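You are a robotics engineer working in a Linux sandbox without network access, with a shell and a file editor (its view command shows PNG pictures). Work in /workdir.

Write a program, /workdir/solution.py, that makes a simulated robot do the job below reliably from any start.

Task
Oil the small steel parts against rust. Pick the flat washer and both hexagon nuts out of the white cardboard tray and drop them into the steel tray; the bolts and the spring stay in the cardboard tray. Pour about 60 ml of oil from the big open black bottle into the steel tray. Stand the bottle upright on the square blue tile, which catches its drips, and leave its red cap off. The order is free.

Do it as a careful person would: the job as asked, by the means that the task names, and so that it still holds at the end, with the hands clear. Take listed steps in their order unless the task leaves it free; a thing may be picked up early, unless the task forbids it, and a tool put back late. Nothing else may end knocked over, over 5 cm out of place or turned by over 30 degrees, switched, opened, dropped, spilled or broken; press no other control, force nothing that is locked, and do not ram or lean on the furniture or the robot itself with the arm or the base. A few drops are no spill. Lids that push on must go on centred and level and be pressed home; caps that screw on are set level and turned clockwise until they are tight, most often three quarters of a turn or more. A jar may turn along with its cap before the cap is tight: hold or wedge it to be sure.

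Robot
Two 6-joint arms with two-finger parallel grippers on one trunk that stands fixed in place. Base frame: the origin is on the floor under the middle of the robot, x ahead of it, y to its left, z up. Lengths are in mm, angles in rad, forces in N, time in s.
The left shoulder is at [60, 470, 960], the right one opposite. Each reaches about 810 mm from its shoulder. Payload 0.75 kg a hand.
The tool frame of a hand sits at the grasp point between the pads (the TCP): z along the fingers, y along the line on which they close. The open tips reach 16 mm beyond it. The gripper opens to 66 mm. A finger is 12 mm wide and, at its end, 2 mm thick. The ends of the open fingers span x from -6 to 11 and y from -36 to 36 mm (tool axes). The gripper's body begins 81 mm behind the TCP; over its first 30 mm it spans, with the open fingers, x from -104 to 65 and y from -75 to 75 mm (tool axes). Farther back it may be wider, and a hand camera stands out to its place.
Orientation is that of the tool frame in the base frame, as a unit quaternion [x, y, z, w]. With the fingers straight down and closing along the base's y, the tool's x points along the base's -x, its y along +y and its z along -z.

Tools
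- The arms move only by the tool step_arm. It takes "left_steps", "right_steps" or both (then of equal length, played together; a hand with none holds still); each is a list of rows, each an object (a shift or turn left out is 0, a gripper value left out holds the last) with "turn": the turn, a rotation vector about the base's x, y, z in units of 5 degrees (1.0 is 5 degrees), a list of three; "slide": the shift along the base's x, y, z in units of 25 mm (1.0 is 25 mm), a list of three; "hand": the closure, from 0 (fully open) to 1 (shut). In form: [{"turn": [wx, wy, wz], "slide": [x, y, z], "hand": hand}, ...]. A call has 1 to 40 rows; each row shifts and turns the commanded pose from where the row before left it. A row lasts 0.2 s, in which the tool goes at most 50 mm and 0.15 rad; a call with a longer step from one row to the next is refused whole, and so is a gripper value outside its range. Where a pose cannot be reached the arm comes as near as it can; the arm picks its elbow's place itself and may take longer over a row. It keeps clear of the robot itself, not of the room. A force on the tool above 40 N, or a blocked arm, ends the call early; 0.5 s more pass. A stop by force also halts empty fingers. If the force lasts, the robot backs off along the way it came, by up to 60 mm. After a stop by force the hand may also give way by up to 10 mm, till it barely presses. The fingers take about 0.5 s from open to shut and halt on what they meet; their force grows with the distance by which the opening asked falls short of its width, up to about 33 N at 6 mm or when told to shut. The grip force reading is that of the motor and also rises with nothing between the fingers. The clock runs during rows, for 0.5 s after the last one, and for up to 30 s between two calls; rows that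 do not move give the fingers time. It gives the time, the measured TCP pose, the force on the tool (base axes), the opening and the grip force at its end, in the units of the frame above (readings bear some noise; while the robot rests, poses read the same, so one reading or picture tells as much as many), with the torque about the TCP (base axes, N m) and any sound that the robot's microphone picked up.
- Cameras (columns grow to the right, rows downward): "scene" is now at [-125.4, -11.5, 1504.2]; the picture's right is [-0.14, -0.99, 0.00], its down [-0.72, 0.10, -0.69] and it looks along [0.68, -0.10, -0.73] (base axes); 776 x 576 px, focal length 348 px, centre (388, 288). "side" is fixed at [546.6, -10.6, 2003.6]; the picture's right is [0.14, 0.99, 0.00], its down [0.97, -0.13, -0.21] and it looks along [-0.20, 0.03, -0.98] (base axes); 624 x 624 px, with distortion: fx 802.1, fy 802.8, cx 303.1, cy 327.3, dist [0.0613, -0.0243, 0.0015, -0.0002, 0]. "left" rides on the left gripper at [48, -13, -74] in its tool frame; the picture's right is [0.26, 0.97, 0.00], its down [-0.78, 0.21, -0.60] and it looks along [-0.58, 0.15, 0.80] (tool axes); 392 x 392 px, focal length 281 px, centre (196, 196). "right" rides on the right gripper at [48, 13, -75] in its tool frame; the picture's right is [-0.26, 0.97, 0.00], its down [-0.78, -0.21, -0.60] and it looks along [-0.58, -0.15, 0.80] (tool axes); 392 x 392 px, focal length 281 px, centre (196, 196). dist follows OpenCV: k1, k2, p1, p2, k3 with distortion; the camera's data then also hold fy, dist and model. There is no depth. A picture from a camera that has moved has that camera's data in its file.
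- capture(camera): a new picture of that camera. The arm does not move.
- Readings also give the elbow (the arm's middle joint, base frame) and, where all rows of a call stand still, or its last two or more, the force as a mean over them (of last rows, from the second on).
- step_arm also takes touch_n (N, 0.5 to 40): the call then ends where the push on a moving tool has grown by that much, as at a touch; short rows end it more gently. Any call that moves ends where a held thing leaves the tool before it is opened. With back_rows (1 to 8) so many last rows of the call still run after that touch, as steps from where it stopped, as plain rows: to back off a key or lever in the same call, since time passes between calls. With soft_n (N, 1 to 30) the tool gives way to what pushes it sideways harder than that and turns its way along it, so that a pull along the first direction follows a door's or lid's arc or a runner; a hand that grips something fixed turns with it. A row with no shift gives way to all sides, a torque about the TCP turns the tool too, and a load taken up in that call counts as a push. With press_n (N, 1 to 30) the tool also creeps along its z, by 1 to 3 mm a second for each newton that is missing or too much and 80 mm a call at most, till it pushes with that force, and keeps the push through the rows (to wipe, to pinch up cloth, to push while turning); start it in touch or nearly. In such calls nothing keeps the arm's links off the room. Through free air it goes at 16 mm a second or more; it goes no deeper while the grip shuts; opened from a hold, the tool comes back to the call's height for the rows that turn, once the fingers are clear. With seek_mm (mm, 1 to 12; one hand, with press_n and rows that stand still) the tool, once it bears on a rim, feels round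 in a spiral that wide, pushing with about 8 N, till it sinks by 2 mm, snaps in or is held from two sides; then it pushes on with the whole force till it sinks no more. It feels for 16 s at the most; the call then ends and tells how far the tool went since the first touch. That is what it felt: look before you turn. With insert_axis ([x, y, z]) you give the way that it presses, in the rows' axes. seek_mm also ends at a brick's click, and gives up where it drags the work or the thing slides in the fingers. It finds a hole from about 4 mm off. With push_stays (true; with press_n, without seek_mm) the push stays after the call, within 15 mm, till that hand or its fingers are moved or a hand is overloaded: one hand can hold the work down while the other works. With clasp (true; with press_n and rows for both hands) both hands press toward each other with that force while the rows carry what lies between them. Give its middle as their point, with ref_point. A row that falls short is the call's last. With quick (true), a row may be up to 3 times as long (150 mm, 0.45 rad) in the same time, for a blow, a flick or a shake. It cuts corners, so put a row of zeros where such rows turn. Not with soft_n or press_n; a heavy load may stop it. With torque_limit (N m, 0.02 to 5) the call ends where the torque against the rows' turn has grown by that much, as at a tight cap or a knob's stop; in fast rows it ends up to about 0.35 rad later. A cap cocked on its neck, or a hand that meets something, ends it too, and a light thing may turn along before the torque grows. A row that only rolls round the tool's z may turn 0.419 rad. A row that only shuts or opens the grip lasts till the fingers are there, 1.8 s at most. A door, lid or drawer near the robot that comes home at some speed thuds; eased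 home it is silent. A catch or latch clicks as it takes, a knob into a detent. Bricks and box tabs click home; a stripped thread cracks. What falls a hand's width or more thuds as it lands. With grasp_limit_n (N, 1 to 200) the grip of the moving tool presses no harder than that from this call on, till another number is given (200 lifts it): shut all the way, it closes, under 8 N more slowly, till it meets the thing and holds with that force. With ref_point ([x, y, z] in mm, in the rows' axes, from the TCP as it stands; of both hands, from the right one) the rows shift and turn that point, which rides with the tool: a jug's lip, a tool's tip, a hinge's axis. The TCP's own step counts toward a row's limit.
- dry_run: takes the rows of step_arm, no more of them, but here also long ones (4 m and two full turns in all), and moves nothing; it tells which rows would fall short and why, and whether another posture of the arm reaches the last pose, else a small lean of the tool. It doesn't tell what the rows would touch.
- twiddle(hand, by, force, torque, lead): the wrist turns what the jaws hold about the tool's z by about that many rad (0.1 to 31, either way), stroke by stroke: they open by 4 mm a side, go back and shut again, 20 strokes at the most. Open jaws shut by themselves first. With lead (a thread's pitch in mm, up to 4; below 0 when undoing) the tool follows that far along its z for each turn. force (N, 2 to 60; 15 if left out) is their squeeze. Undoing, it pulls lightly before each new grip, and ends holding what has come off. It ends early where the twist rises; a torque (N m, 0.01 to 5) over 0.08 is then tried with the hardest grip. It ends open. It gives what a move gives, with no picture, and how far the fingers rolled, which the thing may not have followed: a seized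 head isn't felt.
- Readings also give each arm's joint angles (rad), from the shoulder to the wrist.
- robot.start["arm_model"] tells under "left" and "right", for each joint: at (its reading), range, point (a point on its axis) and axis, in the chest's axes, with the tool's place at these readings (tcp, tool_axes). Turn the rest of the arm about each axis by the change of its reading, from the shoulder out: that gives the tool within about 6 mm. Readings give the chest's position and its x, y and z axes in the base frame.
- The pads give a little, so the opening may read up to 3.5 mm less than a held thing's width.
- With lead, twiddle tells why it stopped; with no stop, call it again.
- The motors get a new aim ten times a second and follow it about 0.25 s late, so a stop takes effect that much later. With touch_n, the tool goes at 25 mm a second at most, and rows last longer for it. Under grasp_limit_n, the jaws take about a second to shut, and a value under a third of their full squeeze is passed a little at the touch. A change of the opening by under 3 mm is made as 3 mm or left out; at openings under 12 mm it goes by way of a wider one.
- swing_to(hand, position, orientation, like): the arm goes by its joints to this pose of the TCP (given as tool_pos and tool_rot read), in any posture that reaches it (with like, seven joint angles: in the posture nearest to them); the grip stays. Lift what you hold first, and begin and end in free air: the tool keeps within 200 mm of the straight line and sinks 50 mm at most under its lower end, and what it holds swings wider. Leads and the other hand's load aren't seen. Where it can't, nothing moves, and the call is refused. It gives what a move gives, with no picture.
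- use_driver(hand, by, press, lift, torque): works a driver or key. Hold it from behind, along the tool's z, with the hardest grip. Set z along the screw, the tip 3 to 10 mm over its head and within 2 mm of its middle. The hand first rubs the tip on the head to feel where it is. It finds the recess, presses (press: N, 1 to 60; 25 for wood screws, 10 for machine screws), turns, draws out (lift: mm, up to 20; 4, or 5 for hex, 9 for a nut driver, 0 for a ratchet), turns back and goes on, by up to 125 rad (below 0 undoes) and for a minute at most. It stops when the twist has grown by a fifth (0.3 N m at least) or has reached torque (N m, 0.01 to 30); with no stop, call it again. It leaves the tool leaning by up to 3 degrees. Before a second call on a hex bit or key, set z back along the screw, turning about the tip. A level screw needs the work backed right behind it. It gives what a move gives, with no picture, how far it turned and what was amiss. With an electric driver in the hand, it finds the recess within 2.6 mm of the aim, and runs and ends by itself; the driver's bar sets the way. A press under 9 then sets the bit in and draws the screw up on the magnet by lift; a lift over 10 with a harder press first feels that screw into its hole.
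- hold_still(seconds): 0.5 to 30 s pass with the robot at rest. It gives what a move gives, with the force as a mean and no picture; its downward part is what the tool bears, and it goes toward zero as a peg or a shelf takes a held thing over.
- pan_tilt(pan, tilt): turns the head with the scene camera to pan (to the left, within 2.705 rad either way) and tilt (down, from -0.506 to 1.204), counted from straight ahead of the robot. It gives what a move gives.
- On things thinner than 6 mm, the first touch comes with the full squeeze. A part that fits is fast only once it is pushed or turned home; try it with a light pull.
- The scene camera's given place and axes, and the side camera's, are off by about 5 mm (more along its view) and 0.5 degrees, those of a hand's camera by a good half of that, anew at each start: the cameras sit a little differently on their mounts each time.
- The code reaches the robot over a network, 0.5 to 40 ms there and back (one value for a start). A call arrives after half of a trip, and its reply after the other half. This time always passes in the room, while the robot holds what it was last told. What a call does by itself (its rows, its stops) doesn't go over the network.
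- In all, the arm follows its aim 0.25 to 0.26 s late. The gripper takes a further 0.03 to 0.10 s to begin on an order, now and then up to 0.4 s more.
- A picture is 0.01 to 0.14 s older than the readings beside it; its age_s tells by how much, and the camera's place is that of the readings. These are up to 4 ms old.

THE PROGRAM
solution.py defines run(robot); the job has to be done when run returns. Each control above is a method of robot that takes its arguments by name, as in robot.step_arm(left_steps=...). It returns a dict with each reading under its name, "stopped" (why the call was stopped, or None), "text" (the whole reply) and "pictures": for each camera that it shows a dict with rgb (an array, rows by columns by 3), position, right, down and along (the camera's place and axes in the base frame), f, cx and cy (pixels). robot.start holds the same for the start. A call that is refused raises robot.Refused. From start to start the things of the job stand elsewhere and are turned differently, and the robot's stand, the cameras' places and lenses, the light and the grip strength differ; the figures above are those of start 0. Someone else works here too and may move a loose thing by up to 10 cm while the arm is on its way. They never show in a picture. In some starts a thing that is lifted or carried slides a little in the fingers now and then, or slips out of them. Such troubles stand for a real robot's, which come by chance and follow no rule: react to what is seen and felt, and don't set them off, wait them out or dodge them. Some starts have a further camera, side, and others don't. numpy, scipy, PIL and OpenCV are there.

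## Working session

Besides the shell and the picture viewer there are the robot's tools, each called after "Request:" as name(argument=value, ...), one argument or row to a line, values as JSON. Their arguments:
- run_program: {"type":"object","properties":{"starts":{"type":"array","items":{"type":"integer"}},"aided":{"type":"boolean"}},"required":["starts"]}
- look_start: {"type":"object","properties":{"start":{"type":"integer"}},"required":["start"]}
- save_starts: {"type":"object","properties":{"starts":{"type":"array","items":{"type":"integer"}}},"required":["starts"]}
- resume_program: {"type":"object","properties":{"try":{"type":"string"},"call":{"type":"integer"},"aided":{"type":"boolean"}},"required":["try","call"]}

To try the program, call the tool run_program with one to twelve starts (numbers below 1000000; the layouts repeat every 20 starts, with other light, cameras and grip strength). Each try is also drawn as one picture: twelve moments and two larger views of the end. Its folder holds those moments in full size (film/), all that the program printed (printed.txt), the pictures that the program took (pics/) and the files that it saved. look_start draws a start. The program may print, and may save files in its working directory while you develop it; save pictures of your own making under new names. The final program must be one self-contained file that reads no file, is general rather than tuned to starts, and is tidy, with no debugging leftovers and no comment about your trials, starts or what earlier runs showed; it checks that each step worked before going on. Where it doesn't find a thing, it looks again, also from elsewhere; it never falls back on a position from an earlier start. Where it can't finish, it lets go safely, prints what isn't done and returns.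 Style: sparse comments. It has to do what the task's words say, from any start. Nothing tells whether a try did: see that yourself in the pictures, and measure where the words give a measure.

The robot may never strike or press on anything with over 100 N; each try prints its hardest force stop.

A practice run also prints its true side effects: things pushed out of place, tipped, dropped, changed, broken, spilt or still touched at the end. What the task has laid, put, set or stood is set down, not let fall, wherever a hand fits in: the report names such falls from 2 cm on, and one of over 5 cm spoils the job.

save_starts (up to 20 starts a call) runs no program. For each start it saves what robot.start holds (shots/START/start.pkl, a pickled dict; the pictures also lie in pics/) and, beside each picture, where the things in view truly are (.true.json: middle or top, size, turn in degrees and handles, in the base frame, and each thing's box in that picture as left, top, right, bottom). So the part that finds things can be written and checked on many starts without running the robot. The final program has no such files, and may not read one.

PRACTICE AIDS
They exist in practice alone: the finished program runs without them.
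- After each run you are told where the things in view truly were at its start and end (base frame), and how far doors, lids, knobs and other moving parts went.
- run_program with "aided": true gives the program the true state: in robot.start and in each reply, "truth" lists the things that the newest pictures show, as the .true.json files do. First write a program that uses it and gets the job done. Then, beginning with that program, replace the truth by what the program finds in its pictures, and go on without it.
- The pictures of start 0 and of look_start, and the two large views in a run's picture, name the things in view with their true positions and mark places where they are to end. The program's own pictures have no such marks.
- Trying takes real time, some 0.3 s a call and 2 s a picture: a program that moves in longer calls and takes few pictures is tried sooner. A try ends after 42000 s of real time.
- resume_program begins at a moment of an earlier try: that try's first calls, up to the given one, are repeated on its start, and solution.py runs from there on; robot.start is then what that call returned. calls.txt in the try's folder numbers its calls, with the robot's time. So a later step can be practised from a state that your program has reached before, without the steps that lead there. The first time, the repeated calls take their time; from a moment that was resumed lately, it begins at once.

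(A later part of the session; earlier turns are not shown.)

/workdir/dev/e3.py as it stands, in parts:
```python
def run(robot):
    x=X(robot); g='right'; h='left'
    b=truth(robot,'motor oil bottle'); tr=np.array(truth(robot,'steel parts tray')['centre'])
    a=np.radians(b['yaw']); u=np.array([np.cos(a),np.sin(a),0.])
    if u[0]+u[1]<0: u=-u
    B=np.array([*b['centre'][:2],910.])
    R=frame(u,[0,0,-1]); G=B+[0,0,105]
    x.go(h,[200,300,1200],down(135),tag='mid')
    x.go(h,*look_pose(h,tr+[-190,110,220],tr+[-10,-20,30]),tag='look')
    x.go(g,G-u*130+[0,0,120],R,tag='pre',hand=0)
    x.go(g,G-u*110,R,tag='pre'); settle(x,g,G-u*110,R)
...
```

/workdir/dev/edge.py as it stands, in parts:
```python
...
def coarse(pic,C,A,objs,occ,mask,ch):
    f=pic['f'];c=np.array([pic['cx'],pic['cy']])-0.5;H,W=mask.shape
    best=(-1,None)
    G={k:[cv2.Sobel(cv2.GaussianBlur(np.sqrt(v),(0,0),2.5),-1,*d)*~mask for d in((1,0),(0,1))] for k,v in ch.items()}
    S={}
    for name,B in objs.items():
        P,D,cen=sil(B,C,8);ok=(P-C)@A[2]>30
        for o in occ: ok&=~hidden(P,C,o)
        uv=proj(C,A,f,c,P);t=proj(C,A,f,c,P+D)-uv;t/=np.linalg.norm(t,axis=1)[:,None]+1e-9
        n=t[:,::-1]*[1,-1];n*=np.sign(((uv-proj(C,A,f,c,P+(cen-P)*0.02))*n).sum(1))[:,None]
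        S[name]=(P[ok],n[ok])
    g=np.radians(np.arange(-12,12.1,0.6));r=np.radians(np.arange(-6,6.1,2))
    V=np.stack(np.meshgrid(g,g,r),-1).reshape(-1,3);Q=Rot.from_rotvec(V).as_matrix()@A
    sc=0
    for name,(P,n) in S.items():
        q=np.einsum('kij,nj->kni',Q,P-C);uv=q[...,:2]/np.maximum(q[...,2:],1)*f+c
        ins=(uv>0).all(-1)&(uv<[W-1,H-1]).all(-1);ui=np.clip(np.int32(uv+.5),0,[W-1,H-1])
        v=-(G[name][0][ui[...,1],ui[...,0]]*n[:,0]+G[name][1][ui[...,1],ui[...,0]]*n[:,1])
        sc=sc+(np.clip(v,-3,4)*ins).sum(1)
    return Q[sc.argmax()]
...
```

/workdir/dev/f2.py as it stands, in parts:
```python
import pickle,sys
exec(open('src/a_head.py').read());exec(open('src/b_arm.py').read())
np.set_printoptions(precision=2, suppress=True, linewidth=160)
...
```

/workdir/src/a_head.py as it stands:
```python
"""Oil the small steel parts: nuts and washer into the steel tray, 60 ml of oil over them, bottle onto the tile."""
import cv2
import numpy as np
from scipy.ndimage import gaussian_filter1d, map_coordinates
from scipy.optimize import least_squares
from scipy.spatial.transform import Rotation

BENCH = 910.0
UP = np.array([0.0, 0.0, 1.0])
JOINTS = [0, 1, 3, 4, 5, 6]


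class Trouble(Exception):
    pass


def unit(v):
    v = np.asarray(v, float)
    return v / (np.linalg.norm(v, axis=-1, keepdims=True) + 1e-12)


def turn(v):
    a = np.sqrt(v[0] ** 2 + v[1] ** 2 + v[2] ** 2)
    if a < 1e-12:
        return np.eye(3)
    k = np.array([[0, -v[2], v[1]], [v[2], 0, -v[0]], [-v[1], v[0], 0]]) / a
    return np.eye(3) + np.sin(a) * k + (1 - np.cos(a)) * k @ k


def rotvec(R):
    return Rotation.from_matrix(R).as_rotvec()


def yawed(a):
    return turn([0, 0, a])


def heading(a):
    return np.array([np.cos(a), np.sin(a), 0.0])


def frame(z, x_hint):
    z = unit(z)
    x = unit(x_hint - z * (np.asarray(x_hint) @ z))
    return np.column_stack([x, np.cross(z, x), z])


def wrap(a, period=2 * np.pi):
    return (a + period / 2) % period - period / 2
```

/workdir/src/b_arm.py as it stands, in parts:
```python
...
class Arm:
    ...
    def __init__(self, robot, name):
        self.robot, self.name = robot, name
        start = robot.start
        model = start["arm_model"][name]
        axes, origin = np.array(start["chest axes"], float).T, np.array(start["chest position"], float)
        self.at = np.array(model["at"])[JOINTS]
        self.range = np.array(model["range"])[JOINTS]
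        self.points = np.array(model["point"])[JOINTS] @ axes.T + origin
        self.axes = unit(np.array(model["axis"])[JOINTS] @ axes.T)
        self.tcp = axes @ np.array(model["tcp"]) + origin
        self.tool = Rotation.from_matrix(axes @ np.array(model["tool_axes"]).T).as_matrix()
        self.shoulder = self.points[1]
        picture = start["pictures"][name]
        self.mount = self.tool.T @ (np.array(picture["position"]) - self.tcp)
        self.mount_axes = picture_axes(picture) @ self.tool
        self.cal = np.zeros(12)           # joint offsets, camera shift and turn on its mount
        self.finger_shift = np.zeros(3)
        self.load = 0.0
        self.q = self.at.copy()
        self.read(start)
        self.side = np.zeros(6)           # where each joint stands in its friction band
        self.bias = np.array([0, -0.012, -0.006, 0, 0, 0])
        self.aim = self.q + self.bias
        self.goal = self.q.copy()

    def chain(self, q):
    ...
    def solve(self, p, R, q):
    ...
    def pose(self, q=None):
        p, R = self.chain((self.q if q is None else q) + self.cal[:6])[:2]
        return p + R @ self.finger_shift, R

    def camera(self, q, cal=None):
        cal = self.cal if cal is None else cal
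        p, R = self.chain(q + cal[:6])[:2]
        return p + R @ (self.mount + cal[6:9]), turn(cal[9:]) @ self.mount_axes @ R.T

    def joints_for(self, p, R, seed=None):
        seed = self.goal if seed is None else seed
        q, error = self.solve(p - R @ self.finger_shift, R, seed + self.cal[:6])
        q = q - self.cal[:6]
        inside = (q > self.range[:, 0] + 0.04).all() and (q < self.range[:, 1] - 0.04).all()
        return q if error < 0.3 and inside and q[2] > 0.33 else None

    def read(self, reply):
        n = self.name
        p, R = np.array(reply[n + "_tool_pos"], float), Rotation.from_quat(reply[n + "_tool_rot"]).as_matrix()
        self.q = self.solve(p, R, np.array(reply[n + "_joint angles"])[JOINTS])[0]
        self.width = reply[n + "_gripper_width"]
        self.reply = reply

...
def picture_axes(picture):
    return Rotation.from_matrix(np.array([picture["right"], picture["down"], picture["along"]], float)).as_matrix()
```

View /workdir/v/m.png

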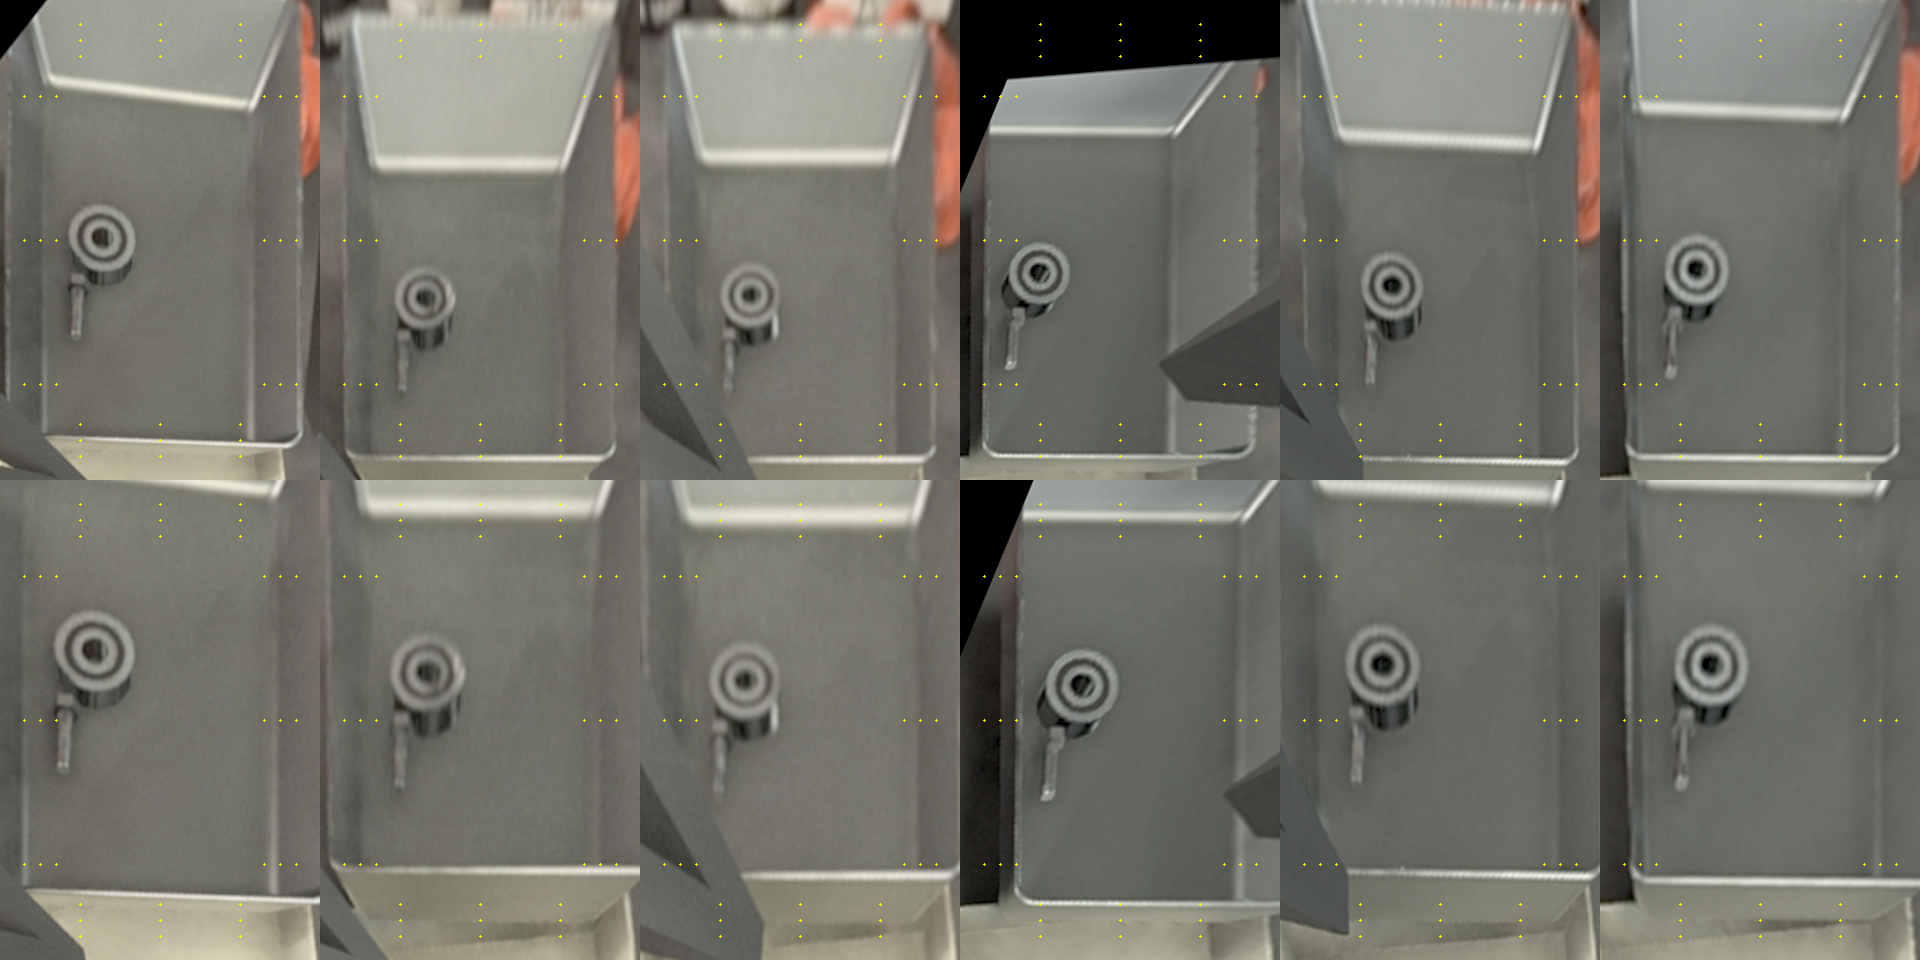

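```bash
cd /workdir && python3 - <<'EOF'
s=open('src/a_head.py').read()
s=s.replace("from scipy.spatial.transform","from scipy.spatial import ConvexHull\nfrom scipy.spatial.transform")
open('src/a_head.py','w').write(s)
s=open('src/b_arm.py').read()
s=s.replace('''        self.cal = np.zeros(12)           # joint offsets, camera shift and turn on its mount
        self.finger_shift = np.zeros(3)
''','''        self.cal = np.zeros(12)           # joint offsets, then shift and turn of the hand
''')
s=s.replace('''        return p + R @ self.finger_shift, R

    def camera(self, q, cal=None):
        cal = self.cal if cal is None else cal
        p, R = self.chain(q + cal[:6])[:2]
        return p + R @ (self.mount + cal[6:9]), turn(cal[9:]) @ self.mount_axes @ R.T
''','''        return p + R @ self.cal[6:9], R @ turn(self.cal[9:])

    def camera(self, q):
        p, R = self.pose(q)
        return p + R @ self.mount, self.mount_axes @ R.T
''')
s=s.replace('''        q, error = self.solve(p - R @ self.finger_shift, R, seed + self.cal[:6])
''','''        R = R @ turn(-self.cal[9:])
        q, error = self.solve(p - R @ self.cal[6:9], R, seed + self.cal[:6])
''')
open('src/b_arm.py','w').write(s)
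EOF
cat > src/c_see.py <<'EOF'
# ---------------------------------------------------------------- seeing

TIP = np.array([3.6, 0.0, 17.0])          # middle of the fingertips' ends in the tool frame


def finger(depth, opening, side):
    """The four edges of a finger at these distances from its end: 4 x n x 3, tool frame."""
    d = np.asarray(depth, float)
    front, back, z = 8.7 + 0.204 * d, -1.4 - 0.317 * d, TIP[2] - d
    inner, outer = opening / 2 + 0.078 * d, opening / 2 + np.minimum(1.55 + 0.368 * d, 24)
    edges = [(front + 0.015 * d, outer), (front, inner), (back, inner), (back, outer)]
    return np.array([np.column_stack([x, side * y, z]) for x, y in edges])


class View:
    """A picture with the place of its camera: that of an arm at its readings, or the head's with its mount error."""

    def __init__(self, picture, arm=None, error=None):
        self.rgb = np.asarray(picture["rgb"], np.float32)
        self.f, self.centre = picture["f"], np.array([picture["cx"], picture["cy"]]) - 0.5
        self.arm, self.error, self.nudge = arm, error, np.zeros(6)
        self.size = np.array(self.rgb.shape[1::-1])
        if arm:
            self.q, self.opening = arm.q.copy(), arm.width
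        else:
            self.given = np.array(picture["position"], float), picture_axes(picture)
        self.update()

    def update(self):
        eye, axes = self.arm.camera(self.q) if self.arm else self.given
        shift = self.nudge if self.arm else self.nudge + self.error
        self.eye, self.axes = eye + shift[:3] @ axes, turn(shift[3:]) @ axes

    def pixels(self, points):
        q = (points - self.eye) @ self.axes.T
        return np.where(q[..., 2:] > 5, q[..., :2] / np.maximum(q[..., 2:], 5) * self.f + self.centre, -1e4)

    def ground(self, uv, z):
        rays = np.concatenate([(uv - self.centre) / self.f, np.ones_like(uv[..., :1])], -1) @ self.axes
        return self.eye + rays * (z - self.eye[2]) / np.minimum(rays[..., 2:], -1e-3)

    def free(self):
        """Mask of the picture without its border and the fingers."""
        mask = np.zeros(self.rgb.shape[:2], np.uint8)
        mask[3:-3, 3:-3] = 1
        for side in (-1, 1) if self.arm else ():
            q = (finger(np.arange(0, 90, 5), self.opening, side).reshape(-1, 3) - self.arm.mount) @ self.arm.mount_axes.T
            q = q[q[:, 2] > 4]
            hull = cv2.convexHull(np.int32(q[:, :2] / q[:, 2:] * self.f + self.centre))
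            cv2.fillConvexPoly(mask, hull, 0)
            cv2.polylines(mask, [hull], True, 0, 12)
        return mask > 0

    def shade(self, kind):
        r, g, b = np.moveaxis(self.rgb, 2, 0)
        if kind == "blue":
            return 1.5 * np.maximum(b - r, 0) / (b + 30)
        grey = np.log((r + g + b) / 3 + 12)
        if kind == "line":
            return 2 * (cv2.GaussianBlur(grey, (0, 0), 0.7) - cv2.GaussianBlur(grey, (0, 0), 2))
        return grey if kind == "light" else -grey


def sample(image, uv, outside=0):
    return map_coordinates(image, [uv[..., 1], uv[..., 0]], order=1, cval=outside, output=np.float32)


def rounded(a, b, r, z, n=4):
    angles = [(k + np.arange(n + 1) / max(n, 1)) * np.pi / 2 for k in range(4)]
    signs = [(1, 1), (-1, 1), (-1, -1), (1, -1)]
    return np.array([[i * (a - r) + r * np.cos(t), j * (b - r) + r * np.sin(t), z]
                     for ts, (i, j) in zip(angles, signs) for t in ts])


def block(a, b, low, high):
    return np.vstack([rounded(a, b, 0, low, 0), rounded(a, b, 0, high, 0)])


class Thing:
    """A thing made of convex parts; `place` is its x, y and yaw, `foot` the height of its frame."""

    def __init__(self, name, parts, shade, period, foot=BENCH):
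        self.name, self.parts, self.shade, self.period, self.foot = name, parts, shade, period, foot
        self.faces = [np.unique(ConvexHull(part).equations.round(4), axis=0) for part in parts]
        self.place = np.zeros(3)

    @property
    def at(self):
        return np.array([self.place[0], self.place[1], self.foot])

    def world(self, points):
        return np.asarray(points, float) @ yawed(self.place[2]).T + self.at

    def own(self, points):
        return (points - self.at) @ yawed(self.place[2])

    def covers(self, eye, points, part, reach=1.0):
        """Whether the sight lines to the points (own frame) cross that part."""
        normal, offset = self.faces[part][:, :3], self.faces[part][:, 3] - 2.5
        start, slope = normal @ eye + offset, (points - eye) @ normal.T
        t = -start / np.where(np.abs(slope) < 1e-9, 1e-9, slope)
        return np.where(slope < 0, t, 0).max(1) < np.minimum(np.where(slope >= 0, t, 9).min(1), reach)

    def outline(self, eye, count):
        """Points of the outline seen from eye (own frame), with the outward directions there."""
        eye, rings = self.own(eye), []
        for part in self.parts:
            q = (part - eye) @ frame(part.mean(0) - eye, [0.3, 0.9, 0.2])
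            flat = np.float32(q[:, :2] / np.maximum(q[:, 2:], 1))
            order = cv2.convexHull(flat, returnPoints=False)[:, 0]
            order = np.r_[order, order[0]]
            rings.append((part[order], np.r_[0, np.linalg.norm(np.diff(flat[order], axis=0), axis=1).cumsum()]))
        step, found = sum(ring[1][-1] for ring in rings) / count, []
        for k, (ring, length) in enumerate(rings):
            s = np.arange(step / 2, length[-1], step)
            i = np.searchsorted(length, s) - 1
            edge = ring[i + 1] - ring[i]
            points = ring[i] + edge * ((s - length[i]) / (length[i + 1] - length[i]))[:, None]
            out = unit(np.cross(edge, points - eye))
            out *= np.sign(((points - self.parts[k].mean(0)) * out).sum(1))[:, None]
            keep = np.ones(len(s), bool)
            for other in set(range(len(rings))) - {k}:
                keep &= ~self.covers(eye, points, other, 9)
            found.append((points[keep], out[keep]))
        return [np.vstack(a) for a in zip(*found)]

    def marks(self, view, others=(), count=160):
        """The outline's visible points (own frame), their pixels and the outward directions in the picture."""
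        points, out = self.outline(view.eye, count)
        world = self.world(points)
        uv, out = view.pixels(world), unit((out @ yawed(self.place[2]).T @ view.axes.T)[:, :2])
        keep = sample(np.float32(view.free()), uv) > 0.9
        for other in others:
            for part in range(len(other.parts)) if other is not self else ():
                keep &= ~other.covers(other.own(view.eye), other.own(world), part)
        return points[keep], uv[keep], out[keep]


class Pan(Thing):
    """An open tray that shows by the bright line of its rim, which is the second half of its corners."""

    def outline(self, eye, count):
        rim = self.parts[0][len(self.parts[0]) // 2:]
        rim = np.vstack([rim, rim[:1]])
        length = np.r_[0, np.linalg.norm(np.diff(rim, axis=0), axis=1).cumsum()]
        s = (np.arange(count) + 0.5) / count * length[-1]
        i = np.searchsorted(length, s) - 1
        points = np.column_stack([np.interp(s, length, c) for c in rim.T])
        return points, unit(np.cross(rim[i + 1] - rim[i], points - self.own(eye)))


def contrast(image, kind, uv, out, gap):
    if kind == "line":
        return np.clip(sample(image, uv), -0.05, 0.2) * 2
    inner, outer = sample(image, uv - gap * out, np.nan), sample(image, uv + gap * out, np.nan)
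    return np.nan_to_num(np.clip(inner - outer, -0.25, 0.5))


def search(thing, views, middle, span, step, yaws, others=()):
    """Tries the thing's outline on a grid of places, leaves it at the best and returns the contrast there."""
    line = np.arange(-span, span + 0.1, step)
    shifts = np.stack(np.meshgrid(line, line, [0]), -1).reshape(-1, 3)
    scores, counts = np.zeros((2, len(yaws), len(shifts)))
    for view in views:
        gap = max(0.6 * step * view.f / np.linalg.norm(np.r_[middle[:2], thing.foot + 50] - view.eye), 1.2)
        image = view.shade(thing.shade)
        if thing.shade == "line":
            image = cv2.dilate(image, np.ones((2 * int(gap / 1.3) + 1,) * 2))
        else:
            image = cv2.GaussianBlur(image, (0, 0), gap / 2)
        image[~view.free()] = 0 if thing.shade == "line" else np.nan
        for i, yaw in enumerate(yaws):
            thing.place[:] = middle[0], middle[1], yaw
            points, _, out = thing.marks(view, others, 72)
            uv = view.pixels(thing.world(points) + shifts[:, None])
            scores[i] += contrast(image, thing.shade, uv, out, gap).sum(1)
            counts[i] += len(points)
    scores /= np.maximum(counts, 40)
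    i, k = np.unravel_index(scores.argmax(), scores.shape)
    thing.place[:] = middle[0] + shifts[k, 0], middle[1] + shifts[k, 1], yaws[i]
    return scores[i, k]


def sharpen(thing, views, span, others=()):
    """Searches round the thing's place on finer and finer grids."""
    turns = thing.period / 2 if span > 20 else 0.2
    while span > 2:
        score = search(thing, views, thing.place.copy(), span, span / 4, thing.place[2] + np.linspace(-turns, turns, 11), others)
        span, turns = span / 2.5, turns / 3
    return score


def find(thing, view, others=()):
    """Searches the whole work area in a picture of the head."""
    found = []
    for x in (330, 450, 570):
        for y in np.arange(-330, 271, 120):
            score = search(thing, [view], (x, y), 60, 7.5, np.arange(0, thing.period, 0.13), others)
            found.append((score, *thing.place))
    best = []
    for _, *place in sorted(found, reverse=True)[:4]:
        thing.place[:] = place
        best.append((sharpen(thing, [view], 14, others), *thing.place))
    score, *thing.place[:] = max(best)
    return score


def edges(view, thing, others, reach):
    """Measures where the outline's points truly lie in the picture, within reach pixels."""
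    points, uv, out = thing.marks(view, others)
    s = np.arange(-reach - 2, reach + 2.01, 0.25)
    channel = {"blue": view.rgb[..., 2], "light": view.rgb[..., 1], "dark": -view.rgb.mean(2)}[thing.shade]
    along = out[:, ::-1] * [1, -1]
    profile = sum(map_coordinates(channel, np.moveaxis((uv + k * along)[:, None] + s[:, None] * out[:, None], 2, 0)[::-1],
                                  order=1, mode="nearest") for k in (-1.5, 0, 1.5)) / 3
    slope = -4 * gaussian_filter1d(profile, 3, axis=1, order=1)[:, 8:-8]
    k = slope.argmax(1)
    keep = (slope.max(1) > (1.5 if thing.shade == "dark" else 6)) & (k > 0) & (k < slope.shape[1] - 1)
    return view, thing, points[keep], (uv + s[k + 8, None] * out)[keep], out[keep]


def misses(measured):
    for view in {m[0] for m in measured}:
        view.update()
    return np.concatenate([((view.pixels(thing.world(points)) - uv) * out).sum(1) for view, thing, points, uv, out in measured])


def adjust(errors, unknowns, scale):
    """Robust least squares over arrays that are changed in place; unknowns are (array, expected value, spread)."""
    expected, spread = (np.concatenate([np.broadcast_to(u[k], u[0].shape) for u in unknowns]) for k in (1, 2))
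    ends = np.cumsum([len(u[0]) for u in unknowns])[:-1]

    def cost(x):
        for u, part in zip(unknowns, np.split(expected + x * spread, ends)):
            u[0][:] = part
        e = errors()
        return np.r_[np.sign(e) * scale * np.sqrt(np.log1p((e / scale) ** 2)) / 1.5, x]

    x = (np.concatenate([u[0] for u in unknowns]) - expected) / spread
    cost(least_squares(cost, x, method="lm", diff_step=1e-6, xtol=1e-4, ftol=1e-4).x)


def fit(views, things, others, unknowns, reaches):
    """Lays the things' outlines on the pictures' edges; returns the share of each outline that is met."""
    for reach in reaches:
        measured = [edges(view, thing, others, reach) for view in views for thing in things]
        adjust(lambda: misses(measured), unknowns, max(reach / 5, 0.6))
    met = np.array([(np.abs(misses([m])) < 1).sum() for m in measured])
    return (met / [max(len(thing.marks(view, others)[0]), 25) for view in views for thing in things]).reshape(len(views), -1)


def aim_view(view, things, others):
    """Finds by how much an uncalibrated hand camera is turned and shifted."""
    line = np.radians(np.arange(-12, 12.1, 0.75))
    turns = np.stack(np.meshgrid(line, line, np.radians(np.arange(-8, 8.1, 2))), -1).reshape(-1, 3)
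    axes, score = Rotation.from_rotvec(turns).as_matrix() @ view.axes, 0
    for thing in things:
        image = cv2.GaussianBlur(view.shade(thing.shade), (0, 0), 2.5)
        image[~view.free()] = np.nan
        points, _, out = thing.marks(view, others, 80)
        q = np.einsum("kij,nj->kni", axes, thing.world(points) - view.eye)
        score = score + contrast(image, thing.shade, q[..., :2] / np.maximum(q[..., 2:], 1) * view.f + view.centre, out, 5).sum(1)
    view.nudge[3:] = turns[score.argmax()]
    view.update()
    fit([view], things, others, [(view.nudge, 0, [30, 30, 30, 0.2, 0.2, 0.2])], (14, 9, 5, 3))


def fit_mount(arm, views):
    """Places the hand's camera by the edges of the fingers in its pictures."""
    greys = [view.shade("light") for view in views]
    edge = np.median([np.hypot(cv2.Sobel(g, -1, 1, 0), cv2.Sobel(g, -1, 0, 1)) for g in greys], 0)
    view, t, lines = views[0], np.linspace(0.12, 0.88, 8)[:, None], []
    for side in (-1, 1):
        f = finger([0, 50, 70], view.opening, side)
        notch = np.array([[2.8, 1.5, -1.7], [10.4, 4.2, -36.7], [-13.5, 5.4, -51.7]])
        notch = (notch + [0, view.opening / 2, 0]) * [1, side, 1]
        lines += [f[0, :2], f[1, :2], f[2, ::2], f[1:3, 0], notch[:2], notch[::2]]
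    points = np.vstack([a + t * (b - a) for a, b in lines])
    along = np.repeat([unit(b - a) for a, b in lines], len(t), 0)

    def pixels(p, x):
        q = (p - arm.mount - x[..., None, :3]) @ (turn(x.reshape(-1, 6)[0, 3:]) @ arm.mount_axes).T
        return q[..., :2] / q[..., 2:] * view.f + view.centre

    line = np.arange(-9.6, 9.7, 0.6)
    grid = np.stack(np.meshgrid(line, line, line, 0, 0, 0), -1).reshape(-1, 6)
    x = grid[np.nanmean(sample(cv2.GaussianBlur(np.minimum(edge, 0.8), (0, 0), 1.5), pixels(points, grid), np.nan), 1).argmax()]
    for reach in (4, 3, 2):
        uv, s = pixels(points, x), np.arange(-reach, reach + 0.01, 0.25)
        tangent = unit(pixels(points + along, x) - uv)
        out = tangent[:, ::-1] * [1, -1]
        profile = sum(sample(edge, (uv + k * tangent)[:, None] + s[:, None] * out[:, None]) for k in range(-2, 3)) / 5
        profile = gaussian_filter1d(profile, 2.5, axis=1)
        keep, seen = profile.max(1) > 0.2, uv + s[profile.argmax(1), None] * out
        adjust(lambda: 4 * ((pixels(points, x) - seen) * out).sum(1)[keep], [(x, 0, [3, 3, 3, 0.005, 0.005, 0.005])], 2)
    arm.mount, arm.mount_axes = arm.mount + x[:3], turn(x[3:]) @ arm.mount_axes


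BOTTLE_RINGS = [(54, 24.5, 11, 0), (58.5, 29, 15, 7), (58.5, 29, 15, 143), (55, 27.5, 14, 153), (27, 21, 13, 185), (19, 18.5, 17, 193)]
LIP, NECK = 213.0, 16.5


def make_things():
    tile = Thing("blue tile", [block(75, 75, 0, 8)], "blue", np.pi / 2)
    card = Thing("cardboard tray", [block(100, 55, 0, 40)], "light", np.pi)
    steel = Pan("steel tray", [np.vstack([rounded(126, 75, 6, 40), rounded(134, 84, 9, 85)])], "line", np.pi)
    body = np.vstack([rounded(*ring) for ring in BOTTLE_RINGS])
    neck = np.vstack([rounded(NECK, NECK, NECK, z, 6) for z in (190, LIP)])
    return tile, card, steel, Thing("oil bottle", [body, neck], "dark", np.pi)
EOF
cat > dev/load.py <<'EOF'
import pickle,sys,json,glob,time,os
for _f in sorted(glob.glob('/workdir/src/[a-e]_*.py')): exec(compile(open(_f).read(),_f,'exec'))
np.set_printoptions(precision=2, suppress=True, linewidth=200)
def start(s): return pickle.load(open(f'/workdir/shots/{s}/start.pkl','rb'))
def rob(s): return type('R',(),dict(start=start(s)))
def true(s,name):
    for f in glob.glob(f'/workdir/shots/{s%20}/pics/*.true.json'):
        for t in json.load(open(f))['things']:
            if name in t['name']: return np.array([*t['centre'][:2],np.radians(t['yaw'])])
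TN={'blue tile':'wall tile','cardboard tray':'cardboard parts','steel tray':'steel parts','oil bottle':'motor oil'}
def perr(th,s):
    t=true(s,TN[th.name])
    if t is None: t=true(2,TN[th.name])
    e=th.place-t;e[2]=np.degrees(wrap(e[2],th.period));return e
def draw(v,things,others=(),s=1):
    m=cv2.resize(np.uint8(255*(v.rgb[...,::-1]/255)**.7),None,fx=s,fy=s,interpolation=cv2.INTER_CUBIC)
    for t in things:
        for u in t.marks(v,others,90)[1]: cv2.circle(m,tuple(np.int32((u+.5)*s)),1,(0,255,255),-1)
    return m
def mont(ims,cols,f='/workdir/v/m.png'):
    ims=list(ims);ims+=[ims[0]*0]*(-len(ims)%cols);cv2.imwrite(f,np.vstack([np.hstack(ims[k:k+cols]) for k in range(0,len(ims),cols)]))
EOF
cat > dev/t1.py <<'EOF'
exec(open('/workdir/dev/load.py').read())
for s in map(int,sys.argv[1:]):
    v=View(start(s)['pictures']['scene'],error=np.zeros(6));T=make_things();t0=time.time();o=f'{s:3d} '
    for th in T:
        sc=find(th,v);o+=f'| {th.name[:5]} {sc:.2f} {perr(th,s).round(0)} '
    print(o,'%.1fs'%(time.time()-t0))
EOF
python3 dev/t1.py $(seq 0 19)
```

```text
  0 | blue  0.50 [-1. 10.  0.] | cardb 0.37 [-1.  9. -1.] | steel 0.27 [-4.  8.  0.] | oil b 0.24 [-14.  11. -10.]  4.7sTraceback (most recent call last):
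  File "/workdir/dev/t1.py", line 5, in <module>
    sc=find(th,v);o+=f'| {th.name[:5]} {sc:.2f} {perr(th,s).round(0)} '
                                                 ~~~~^^^^^^
  File "<string>", line 14, in perr
TypeError: unsupported operand type(s) for -: 'float' and 'NoneType'
```

```bash
cd /workdir && python3 - <<'EOF'
s=open('dev/load.py').read()
s=s.replace("    if t is None: t=true(2,TN[th.name])\n","    if 'tray' in th.name: t=np.array([330,80,np.radians(-84)] if 'card' in th.name else [490,80,0.])+OFF(s)\n")
s=s.replace("def perr","def OFF(s): return np.array([50,50,0] if s%20==0 else [0,50,0] if s%20 in(4,5,9) else [0,0,0])\ndef perr")
open('dev/load.py','w').write(s)
EOF
python3 dev/t1.py $(seq 0 19)
```

```text
  0 | blue  0.50 [-1. 10.  0.] | cardb 0.37 [-1.  9. -1.] | steel 0.27 [-4.  8.  0.] | oil b 0.24 [-14.  11. -10.]  4.5s
  1 | blue  0.49 [-0.  6.  1.] | cardb 0.34 [-3.  8. -0.] | steel 0.26 [-1. 11.  2.] | oil b 0.21 [ 2. 10.  2.]  4.4s
  2 | blue  0.49 [1. 4. 0.] | cardb 0.35 [ 0.  2. -1.] | steel 0.29 [-3.  1. -0.] | oil b 0.22 [ -6.   5. -12.]  4.3s
  3 | blue  0.50 [ -4. -10.  -0.] | cardb 0.37 [-6. -6. -0.] | steel 0.30 [-5. -4.  1.] | oil b 0.32 [-4. -8. -1.]  4.3s
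  4 | blue  0.50 [4. 0. 0.] | cardb 0.36 [ 2. -1.  0.] | steel 0.25 [-1.  0.  1.] | oil b 0.26 [2. 2. 5.]  4.4s
  5 | blue  0.50 [3. 3. 1.] | cardb 0.37 [-0.  8.  0.] | steel 0.25 [-1. 11.  3.] | oil b 0.34 [3. 6. 1.]  4.3s
  6 | blue  0.50 [ 7.  7. -0.] | cardb 0.36 [ 5. 11. -0.] | steel 0.26 [ 6. 12.  2.] | oil b 0.31 [8. 8. 0.]  4.3s
  7 | blue  0.50 [-2.  6.  0.] | cardb 0.36 [-4.  7. -0.] | steel 0.25 [-3.  7.  0.] | oil b 0.26 [-4.  8.  8.]  4.2s
  8 | blue  0.48 [  6. -10.  -0.] | cardb 0.31 [ 5. -5. -1.] | steel 0.24 [-210.  -48.   90.] | oil b 0.30 [ 9. -9.  3.]  4.4s
  9 | blue  0.50 [ 5.  1. -0.] | cardb 0.37 [ 4.  4. -1.] | steel 0.26 [4. 7. 2.] | oil b 0.21 [ 6. 18. 19.]  4.2s
 10 | blue  0.50 [ 4. -4.  0.] | cardb 0.37 [ 2. -0. -0.] | steel 0.28 [ 2. -1. -1.] | oil b 0.32 [ 4. -2.  1.]  4.4s
 11 | blue  0.47 [-11.   2.   1.] | cardb 0.36 [-11.  -2.   2.] | steel 0.20 [139. -67. -86.] | oil b 0.22 [ 80. 414.  44.]  4.1s
 12 | blue  0.49 [-1. -7. -0.] | cardb 0.35 [-0. -7. -1.] | steel 0.25 [-5. -8.  0.] | oil b 0.25 [-3. -7.  6.]  4.2s
 13 | blue  0.50 [2. 4. 0.] | cardb 0.36 [3. 3. 1.] | steel 0.28 [-0.  2.  0.] | oil b 0.21 [1. 4. 6.]  4.2s
 14 | blue  0.49 [-9. -4.  0.] | cardb 0.37 [-8. -8.  1.] | steel 0.23 [ 145. -111.  -87.] | oil b 0.22 [ 10. 511.   9.]  4.4s
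 15 | blue  0.49 [ 1. -2.  0.] | cardb 0.37 [-1. -1.  0.] | steel 0.27 [-2.  0.  2.] | oil b 0.22 [ 98. 542.  15.]  4.3s
 16 | blue  0.49 [10. -9. -0.] | cardb 0.37 [ 9. -4. -1.] | steel 0.26 [-208.   34.   90.] | oil b 0.23 [16. -6.  0.]  4.3s
 17 | blue  0.50 [ 1.  1. -0.] | cardb 0.36 [-0.  1. -0.] | steel 0.28 [0. 2. 0.] | oil b 0.26 [ 1.  2. -0.]  4.5s
 18 | blue  0.49 [ 6.  3. -0.] | cardb 0.37 [9. 1. 1.] | steel 0.30 [4. 2. 1.] | oil b 0.25 [5. 2. 0.]  4.3s
 19 | blue  0.49 [-11.  16.  -0.] | cardb 0.36 [-10.  14.   1.] | steel 0.21 [-16.  12.   0.] | oil b 0.23 [-19.  17.   7.]  4.4s
```

```bash
cd /workdir && python3 - <<'EOF'
s=open('src/c_see.py').read()
old=s[s.index("    scores, counts = np.zeros((2, len(yaws), len(shifts)))"):s.index("    i, k = np.unravel_index")]
new='''    scores, counts = np.zeros((2, len(yaws), len(shifts), 4))
    for view in views:
        gap = max(0.6 * step * view.f / np.linalg.norm(np.r_[middle[:2], thing.foot + 50] - view.eye), 1.2)
        image = view.shade(thing.shade)
        if thing.shade == "line":
            image = cv2.GaussianBlur(np.clip(image, -0.03, 0.12), (0, 0), gap / 2) * 1.5
        else:
            image = cv2.GaussianBlur(image, (0, 0), gap / 2)
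        image[~view.free()] = 0 if thing.shade == "line" else np.nan
        for i, yaw in enumerate(yaws):
            thing.place[:] = middle[0], middle[1], yaw
            points, _, out = thing.marks(view, others, 72)
            uv = view.pixels(thing.world(points) + shifts[:, None])
            sides = np.maximum(np.hstack([out, -out]), 0) ** 2
            scores[i] += contrast(image, thing.shade, uv, out, gap) @ sides
            counts[i] += sides.sum(0)
    weakest = np.where(counts > 5, scores / np.maximum(counts, 1), 1).min(2)
    overall = scores.sum(2) / np.maximum(counts.sum(2), 40)
    scores = (overall + np.minimum(weakest, overall)) / 2
'''
s=s.replace(old,new)
s=s.replace("return np.clip(sample(image, uv), -0.05, 0.2) * 2","return 2 * sample(image, uv) - (sample(image, uv + 3 * gap * out) + sample(image, uv - 3 * gap * out)) / 2")
s=s.replace("np.clip(inner - outer, -0.25, 0.5)","np.clip(inner - outer, -0.15, 0.35)")
s=s.replace('''    def free(self):
        """Mask of the picture without its border and the fingers."""
''','''    def unhidden(self):
        """Mask of the picture without its border and the fingers."""
''').replace("        return mask > 0\n","        return mask\n").replace("        self.update()\n\n    def update","        self.free = self.unhidden()\n        self.update()\n\n    def update")
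s=s.replace("np.float32(view.free())","view.free").replace("~view.free()","view.free == 0")
open('src/c_see.py','w').write(s)
EOF
python3 dev/t1.py $(seq 0 19)
```

```text
  0 | blue  0.35 [-2. 10.  0.] | cardb 0.18 [-1. 10. -1.] | steel 0.11 [  93. -229.   29.] | oil b 0.18 [ -8.  11. -12.]  4.9s
  1 | blue  0.35 [-0.  6.  0.] | cardb 0.17 [ 4. 11.  5.] | steel 0.20 [-1. 11.  3.] | oil b 0.12 [-19. -19. -58.]  4.4s
  2 | blue  0.35 [3. 4. 0.] | cardb 0.19 [10.  3.  3.] | steel 0.22 [-2.  2.  0.] | oil b 0.19 [ -8.   6. -13.]  4.2s
  3 | blue  0.35 [ -6. -11.  -1.] | cardb 0.17 [-0. -4.  4.] | steel 0.22 [-5. -5.  1.] | oil b 0.22 [-6. -8. -2.]  4.2s
  4 | blue  0.35 [4. 0. 1.] | cardb 0.18 [13.  0. -5.] | steel 0.12 [ -25. -502.   87.] | oil b 0.22 [2. 2. 5.]  4.2s
  5 | blue  0.35 [3. 2. 1.] | cardb 0.18 [14.  9. -2.] | steel 0.14 [ 124. -151.    4.] | oil b 0.23 [2. 5. 1.]  4.1s
  6 | blue  0.35 [7. 5. 1.] | cardb 0.18 [-29.   8.  -3.] | steel 0.17 [ 6. 12.  1.] | oil b 0.19 [  2.  12. -25.]  4.1s
  7 | blue  0.35 [-2.  5. -0.] | cardb 0.17 [-0. 10.  4.] | steel 0.13 [ -36. -487.   90.] | oil b 0.22 [-6.  8. 10.]  4.1s
  8 | blue  0.35 [  6. -10.  -2.] | cardb 0.16 [21. -4. -2.] | steel 0.19 [ 8. -4.  2.] | oil b 0.21 [ 9. -9.  2.]  4.1s
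  9 | blue  0.35 [ 5. -1. -0.] | cardb 0.19 [ 3.  4. -2.] | steel 0.18 [5. 8. 3.] | oil b 0.14 [ 9. 17. 19.]  4.2s
 10 | blue  0.35 [ 3. -4.  1.] | cardb 0.17 [ 1. -0. -0.] | steel 0.14 [154. 179.  23.] | oil b 0.20 [ 3. -2.  1.]  4.3s
 11 | blue  0.35 [-11.   2.   2.] | cardb 0.21 [-4. -3. -5.] | steel 0.15 [137. -71. -90.] | oil b 0.15 [-22.  33.  41.]  4.3s
 12 | blue  0.35 [ 0. -7.  1.] | cardb 0.20 [12. -9. -6.] | steel 0.12 [154. 178.   1.] | oil b 0.22 [-8. -6.  5.]  4.3s
 13 | blue  0.35 [ 1.  3. -1.] | cardb 0.21 [8. 5. 3.] | steel 0.16 [-2.  1.  0.] | oil b 0.15 [3. 4. 6.]  4.2s
 14 | blue  0.35 [-10.  -5.   2.] | cardb 0.20 [-1. -8. -5.] | steel 0.12 [ 146. -114.  -89.] | oil b 0.14 [-16.   0.  -3.]  4.3s
 15 | blue  0.35 [ 1. -2. -0.] | cardb 0.20 [ 4. -0.  4.] | steel 0.11 [-208.  211.  -90.] | oil b 0.15 [ -4.  -0. -10.]  4.2s
 16 | blue  0.35 [  9. -10.  -2.] | cardb 0.18 [16. -0.  4.] | steel 0.13 [10. -4.  1.] | oil b 0.18 [19. -6.  0.]  4.3s
 17 | blue  0.35 [ 0.  0. -1.] | cardb 0.17 [7. 3. 4.] | steel 0.20 [-1.  2.  1.] | oil b 0.13 [-11.   4. -31.]  4.2s
 18 | blue  0.35 [ 6.  4. -0.] | cardb 0.21 [12.  2.  2.] | steel 0.20 [4. 2. 1.] | oil b 0.16 [ -3.   6. -24.]  4.2s
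 19 | blue  0.35 [-12.  15.  -0.] | cardb 0.21 [-7. 14.  2.] | steel 0.16 [-18.  14.   1.] | oil b 0.19 [-20.  18.   7.]  4.1s
```

Request:
save_starts(
  starts=[21,22,24,28,29,31,33,34,35,36,39,40,41,48,51,53,54,55,56,59],
)

```text
shots/21: start.pkl, pics/000_scene.true.json, pics/000_right.true.json, pics/000_left.true.json, pics/000_side.true.json
shots/22: start.pkl, pics/000_scene.true.json, pics/000_right.true.json, pics/000_left.true.json, pics/000_side.true.json
shots/24: start.pkl, pics/000_scene.true.json, pics/000_right.true.json, pics/000_left.true.json, pics/000_side.true.json
shots/28: start.pkl, pics/000_scene.true.json, pics/000_right.true.json, pics/000_left.true.json, pics/000_side.true.json
shots/29: start.pkl, pics/000_scene.true.json, pics/000_right.true.json, pics/000_left.true.json, pics/000_side.true.json
shots/31: start.pkl, pics/000_scene.true.json, pics/000_right.true.json, pics/000_left.true.json, pics/000_side.true.json
shots/33: start.pkl, pics/000_scene.true.json, pics/000_right.true.json, pics/000_left.true.json, pics/000_side.true.json
shots/34: start.pkl, pics/000_scene.true.json, pics/000_right.true.json, pics/000_left.true.json, pics/000_side.true.json
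shots/35: start.pkl, pics/000_scene.true.json, pics/000_right.true.json, pics/000_left.true.json, pics/000_side.true.json
shots/36: start.pkl, pics/000_scene.true.json, pics/000_right.true.json, pics/000_left.true.json, pics/000_side.true.json
shots/39: start.pkl, pics/000_scene.true.json, pics/000_right.true.json, pics/000_left.true.json, pics/000_side.true.json
shots/40: start.pkl, pics/000_scene.true.json, pics/000_right.true.json, pics/000_left.true.json, pics/000_side.true.json
shots/41: start.pkl, pics/000_scene.true.json, pics/000_right.true.json, pics/000_left.true.json, pics/000_side.true.json
shots/48: start.pkl, pics/000_scene.true.json, pics/000_right.true.json, pics/000_left.true.json, pics/000_side.true.json
shots/51: start.pkl, pics/000_scene.true.json, pics/000_right.true.json, pics/000_left.true.json, pics/000_side.true.json
shots/53: start.pkl, pics/000_scene.true.json, pics/000_right.true.json, pics/000_left.true.json, pics/000_side.true.json
shots/54: start.pkl, pics/000_scene.true.json, pics/000_right.true.json, pics/000_left.true.json, pics/000_side.true.json
shots/55: start.pkl, pics/000_scene.true.json, pics/000_right.true.json, pics/000_left.true.json, pics/000_side.true.json
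shots/56: start.pkl, pics/000_scene.true.json, pics/000_right.true.json, pics/000_left.true.json, pics/000_side.true.json
shots/59: start.pkl, pics/000_scene.true.json, pics/000_right.true.json, pics/000_left.true.json, pics/000_side.true.json
```

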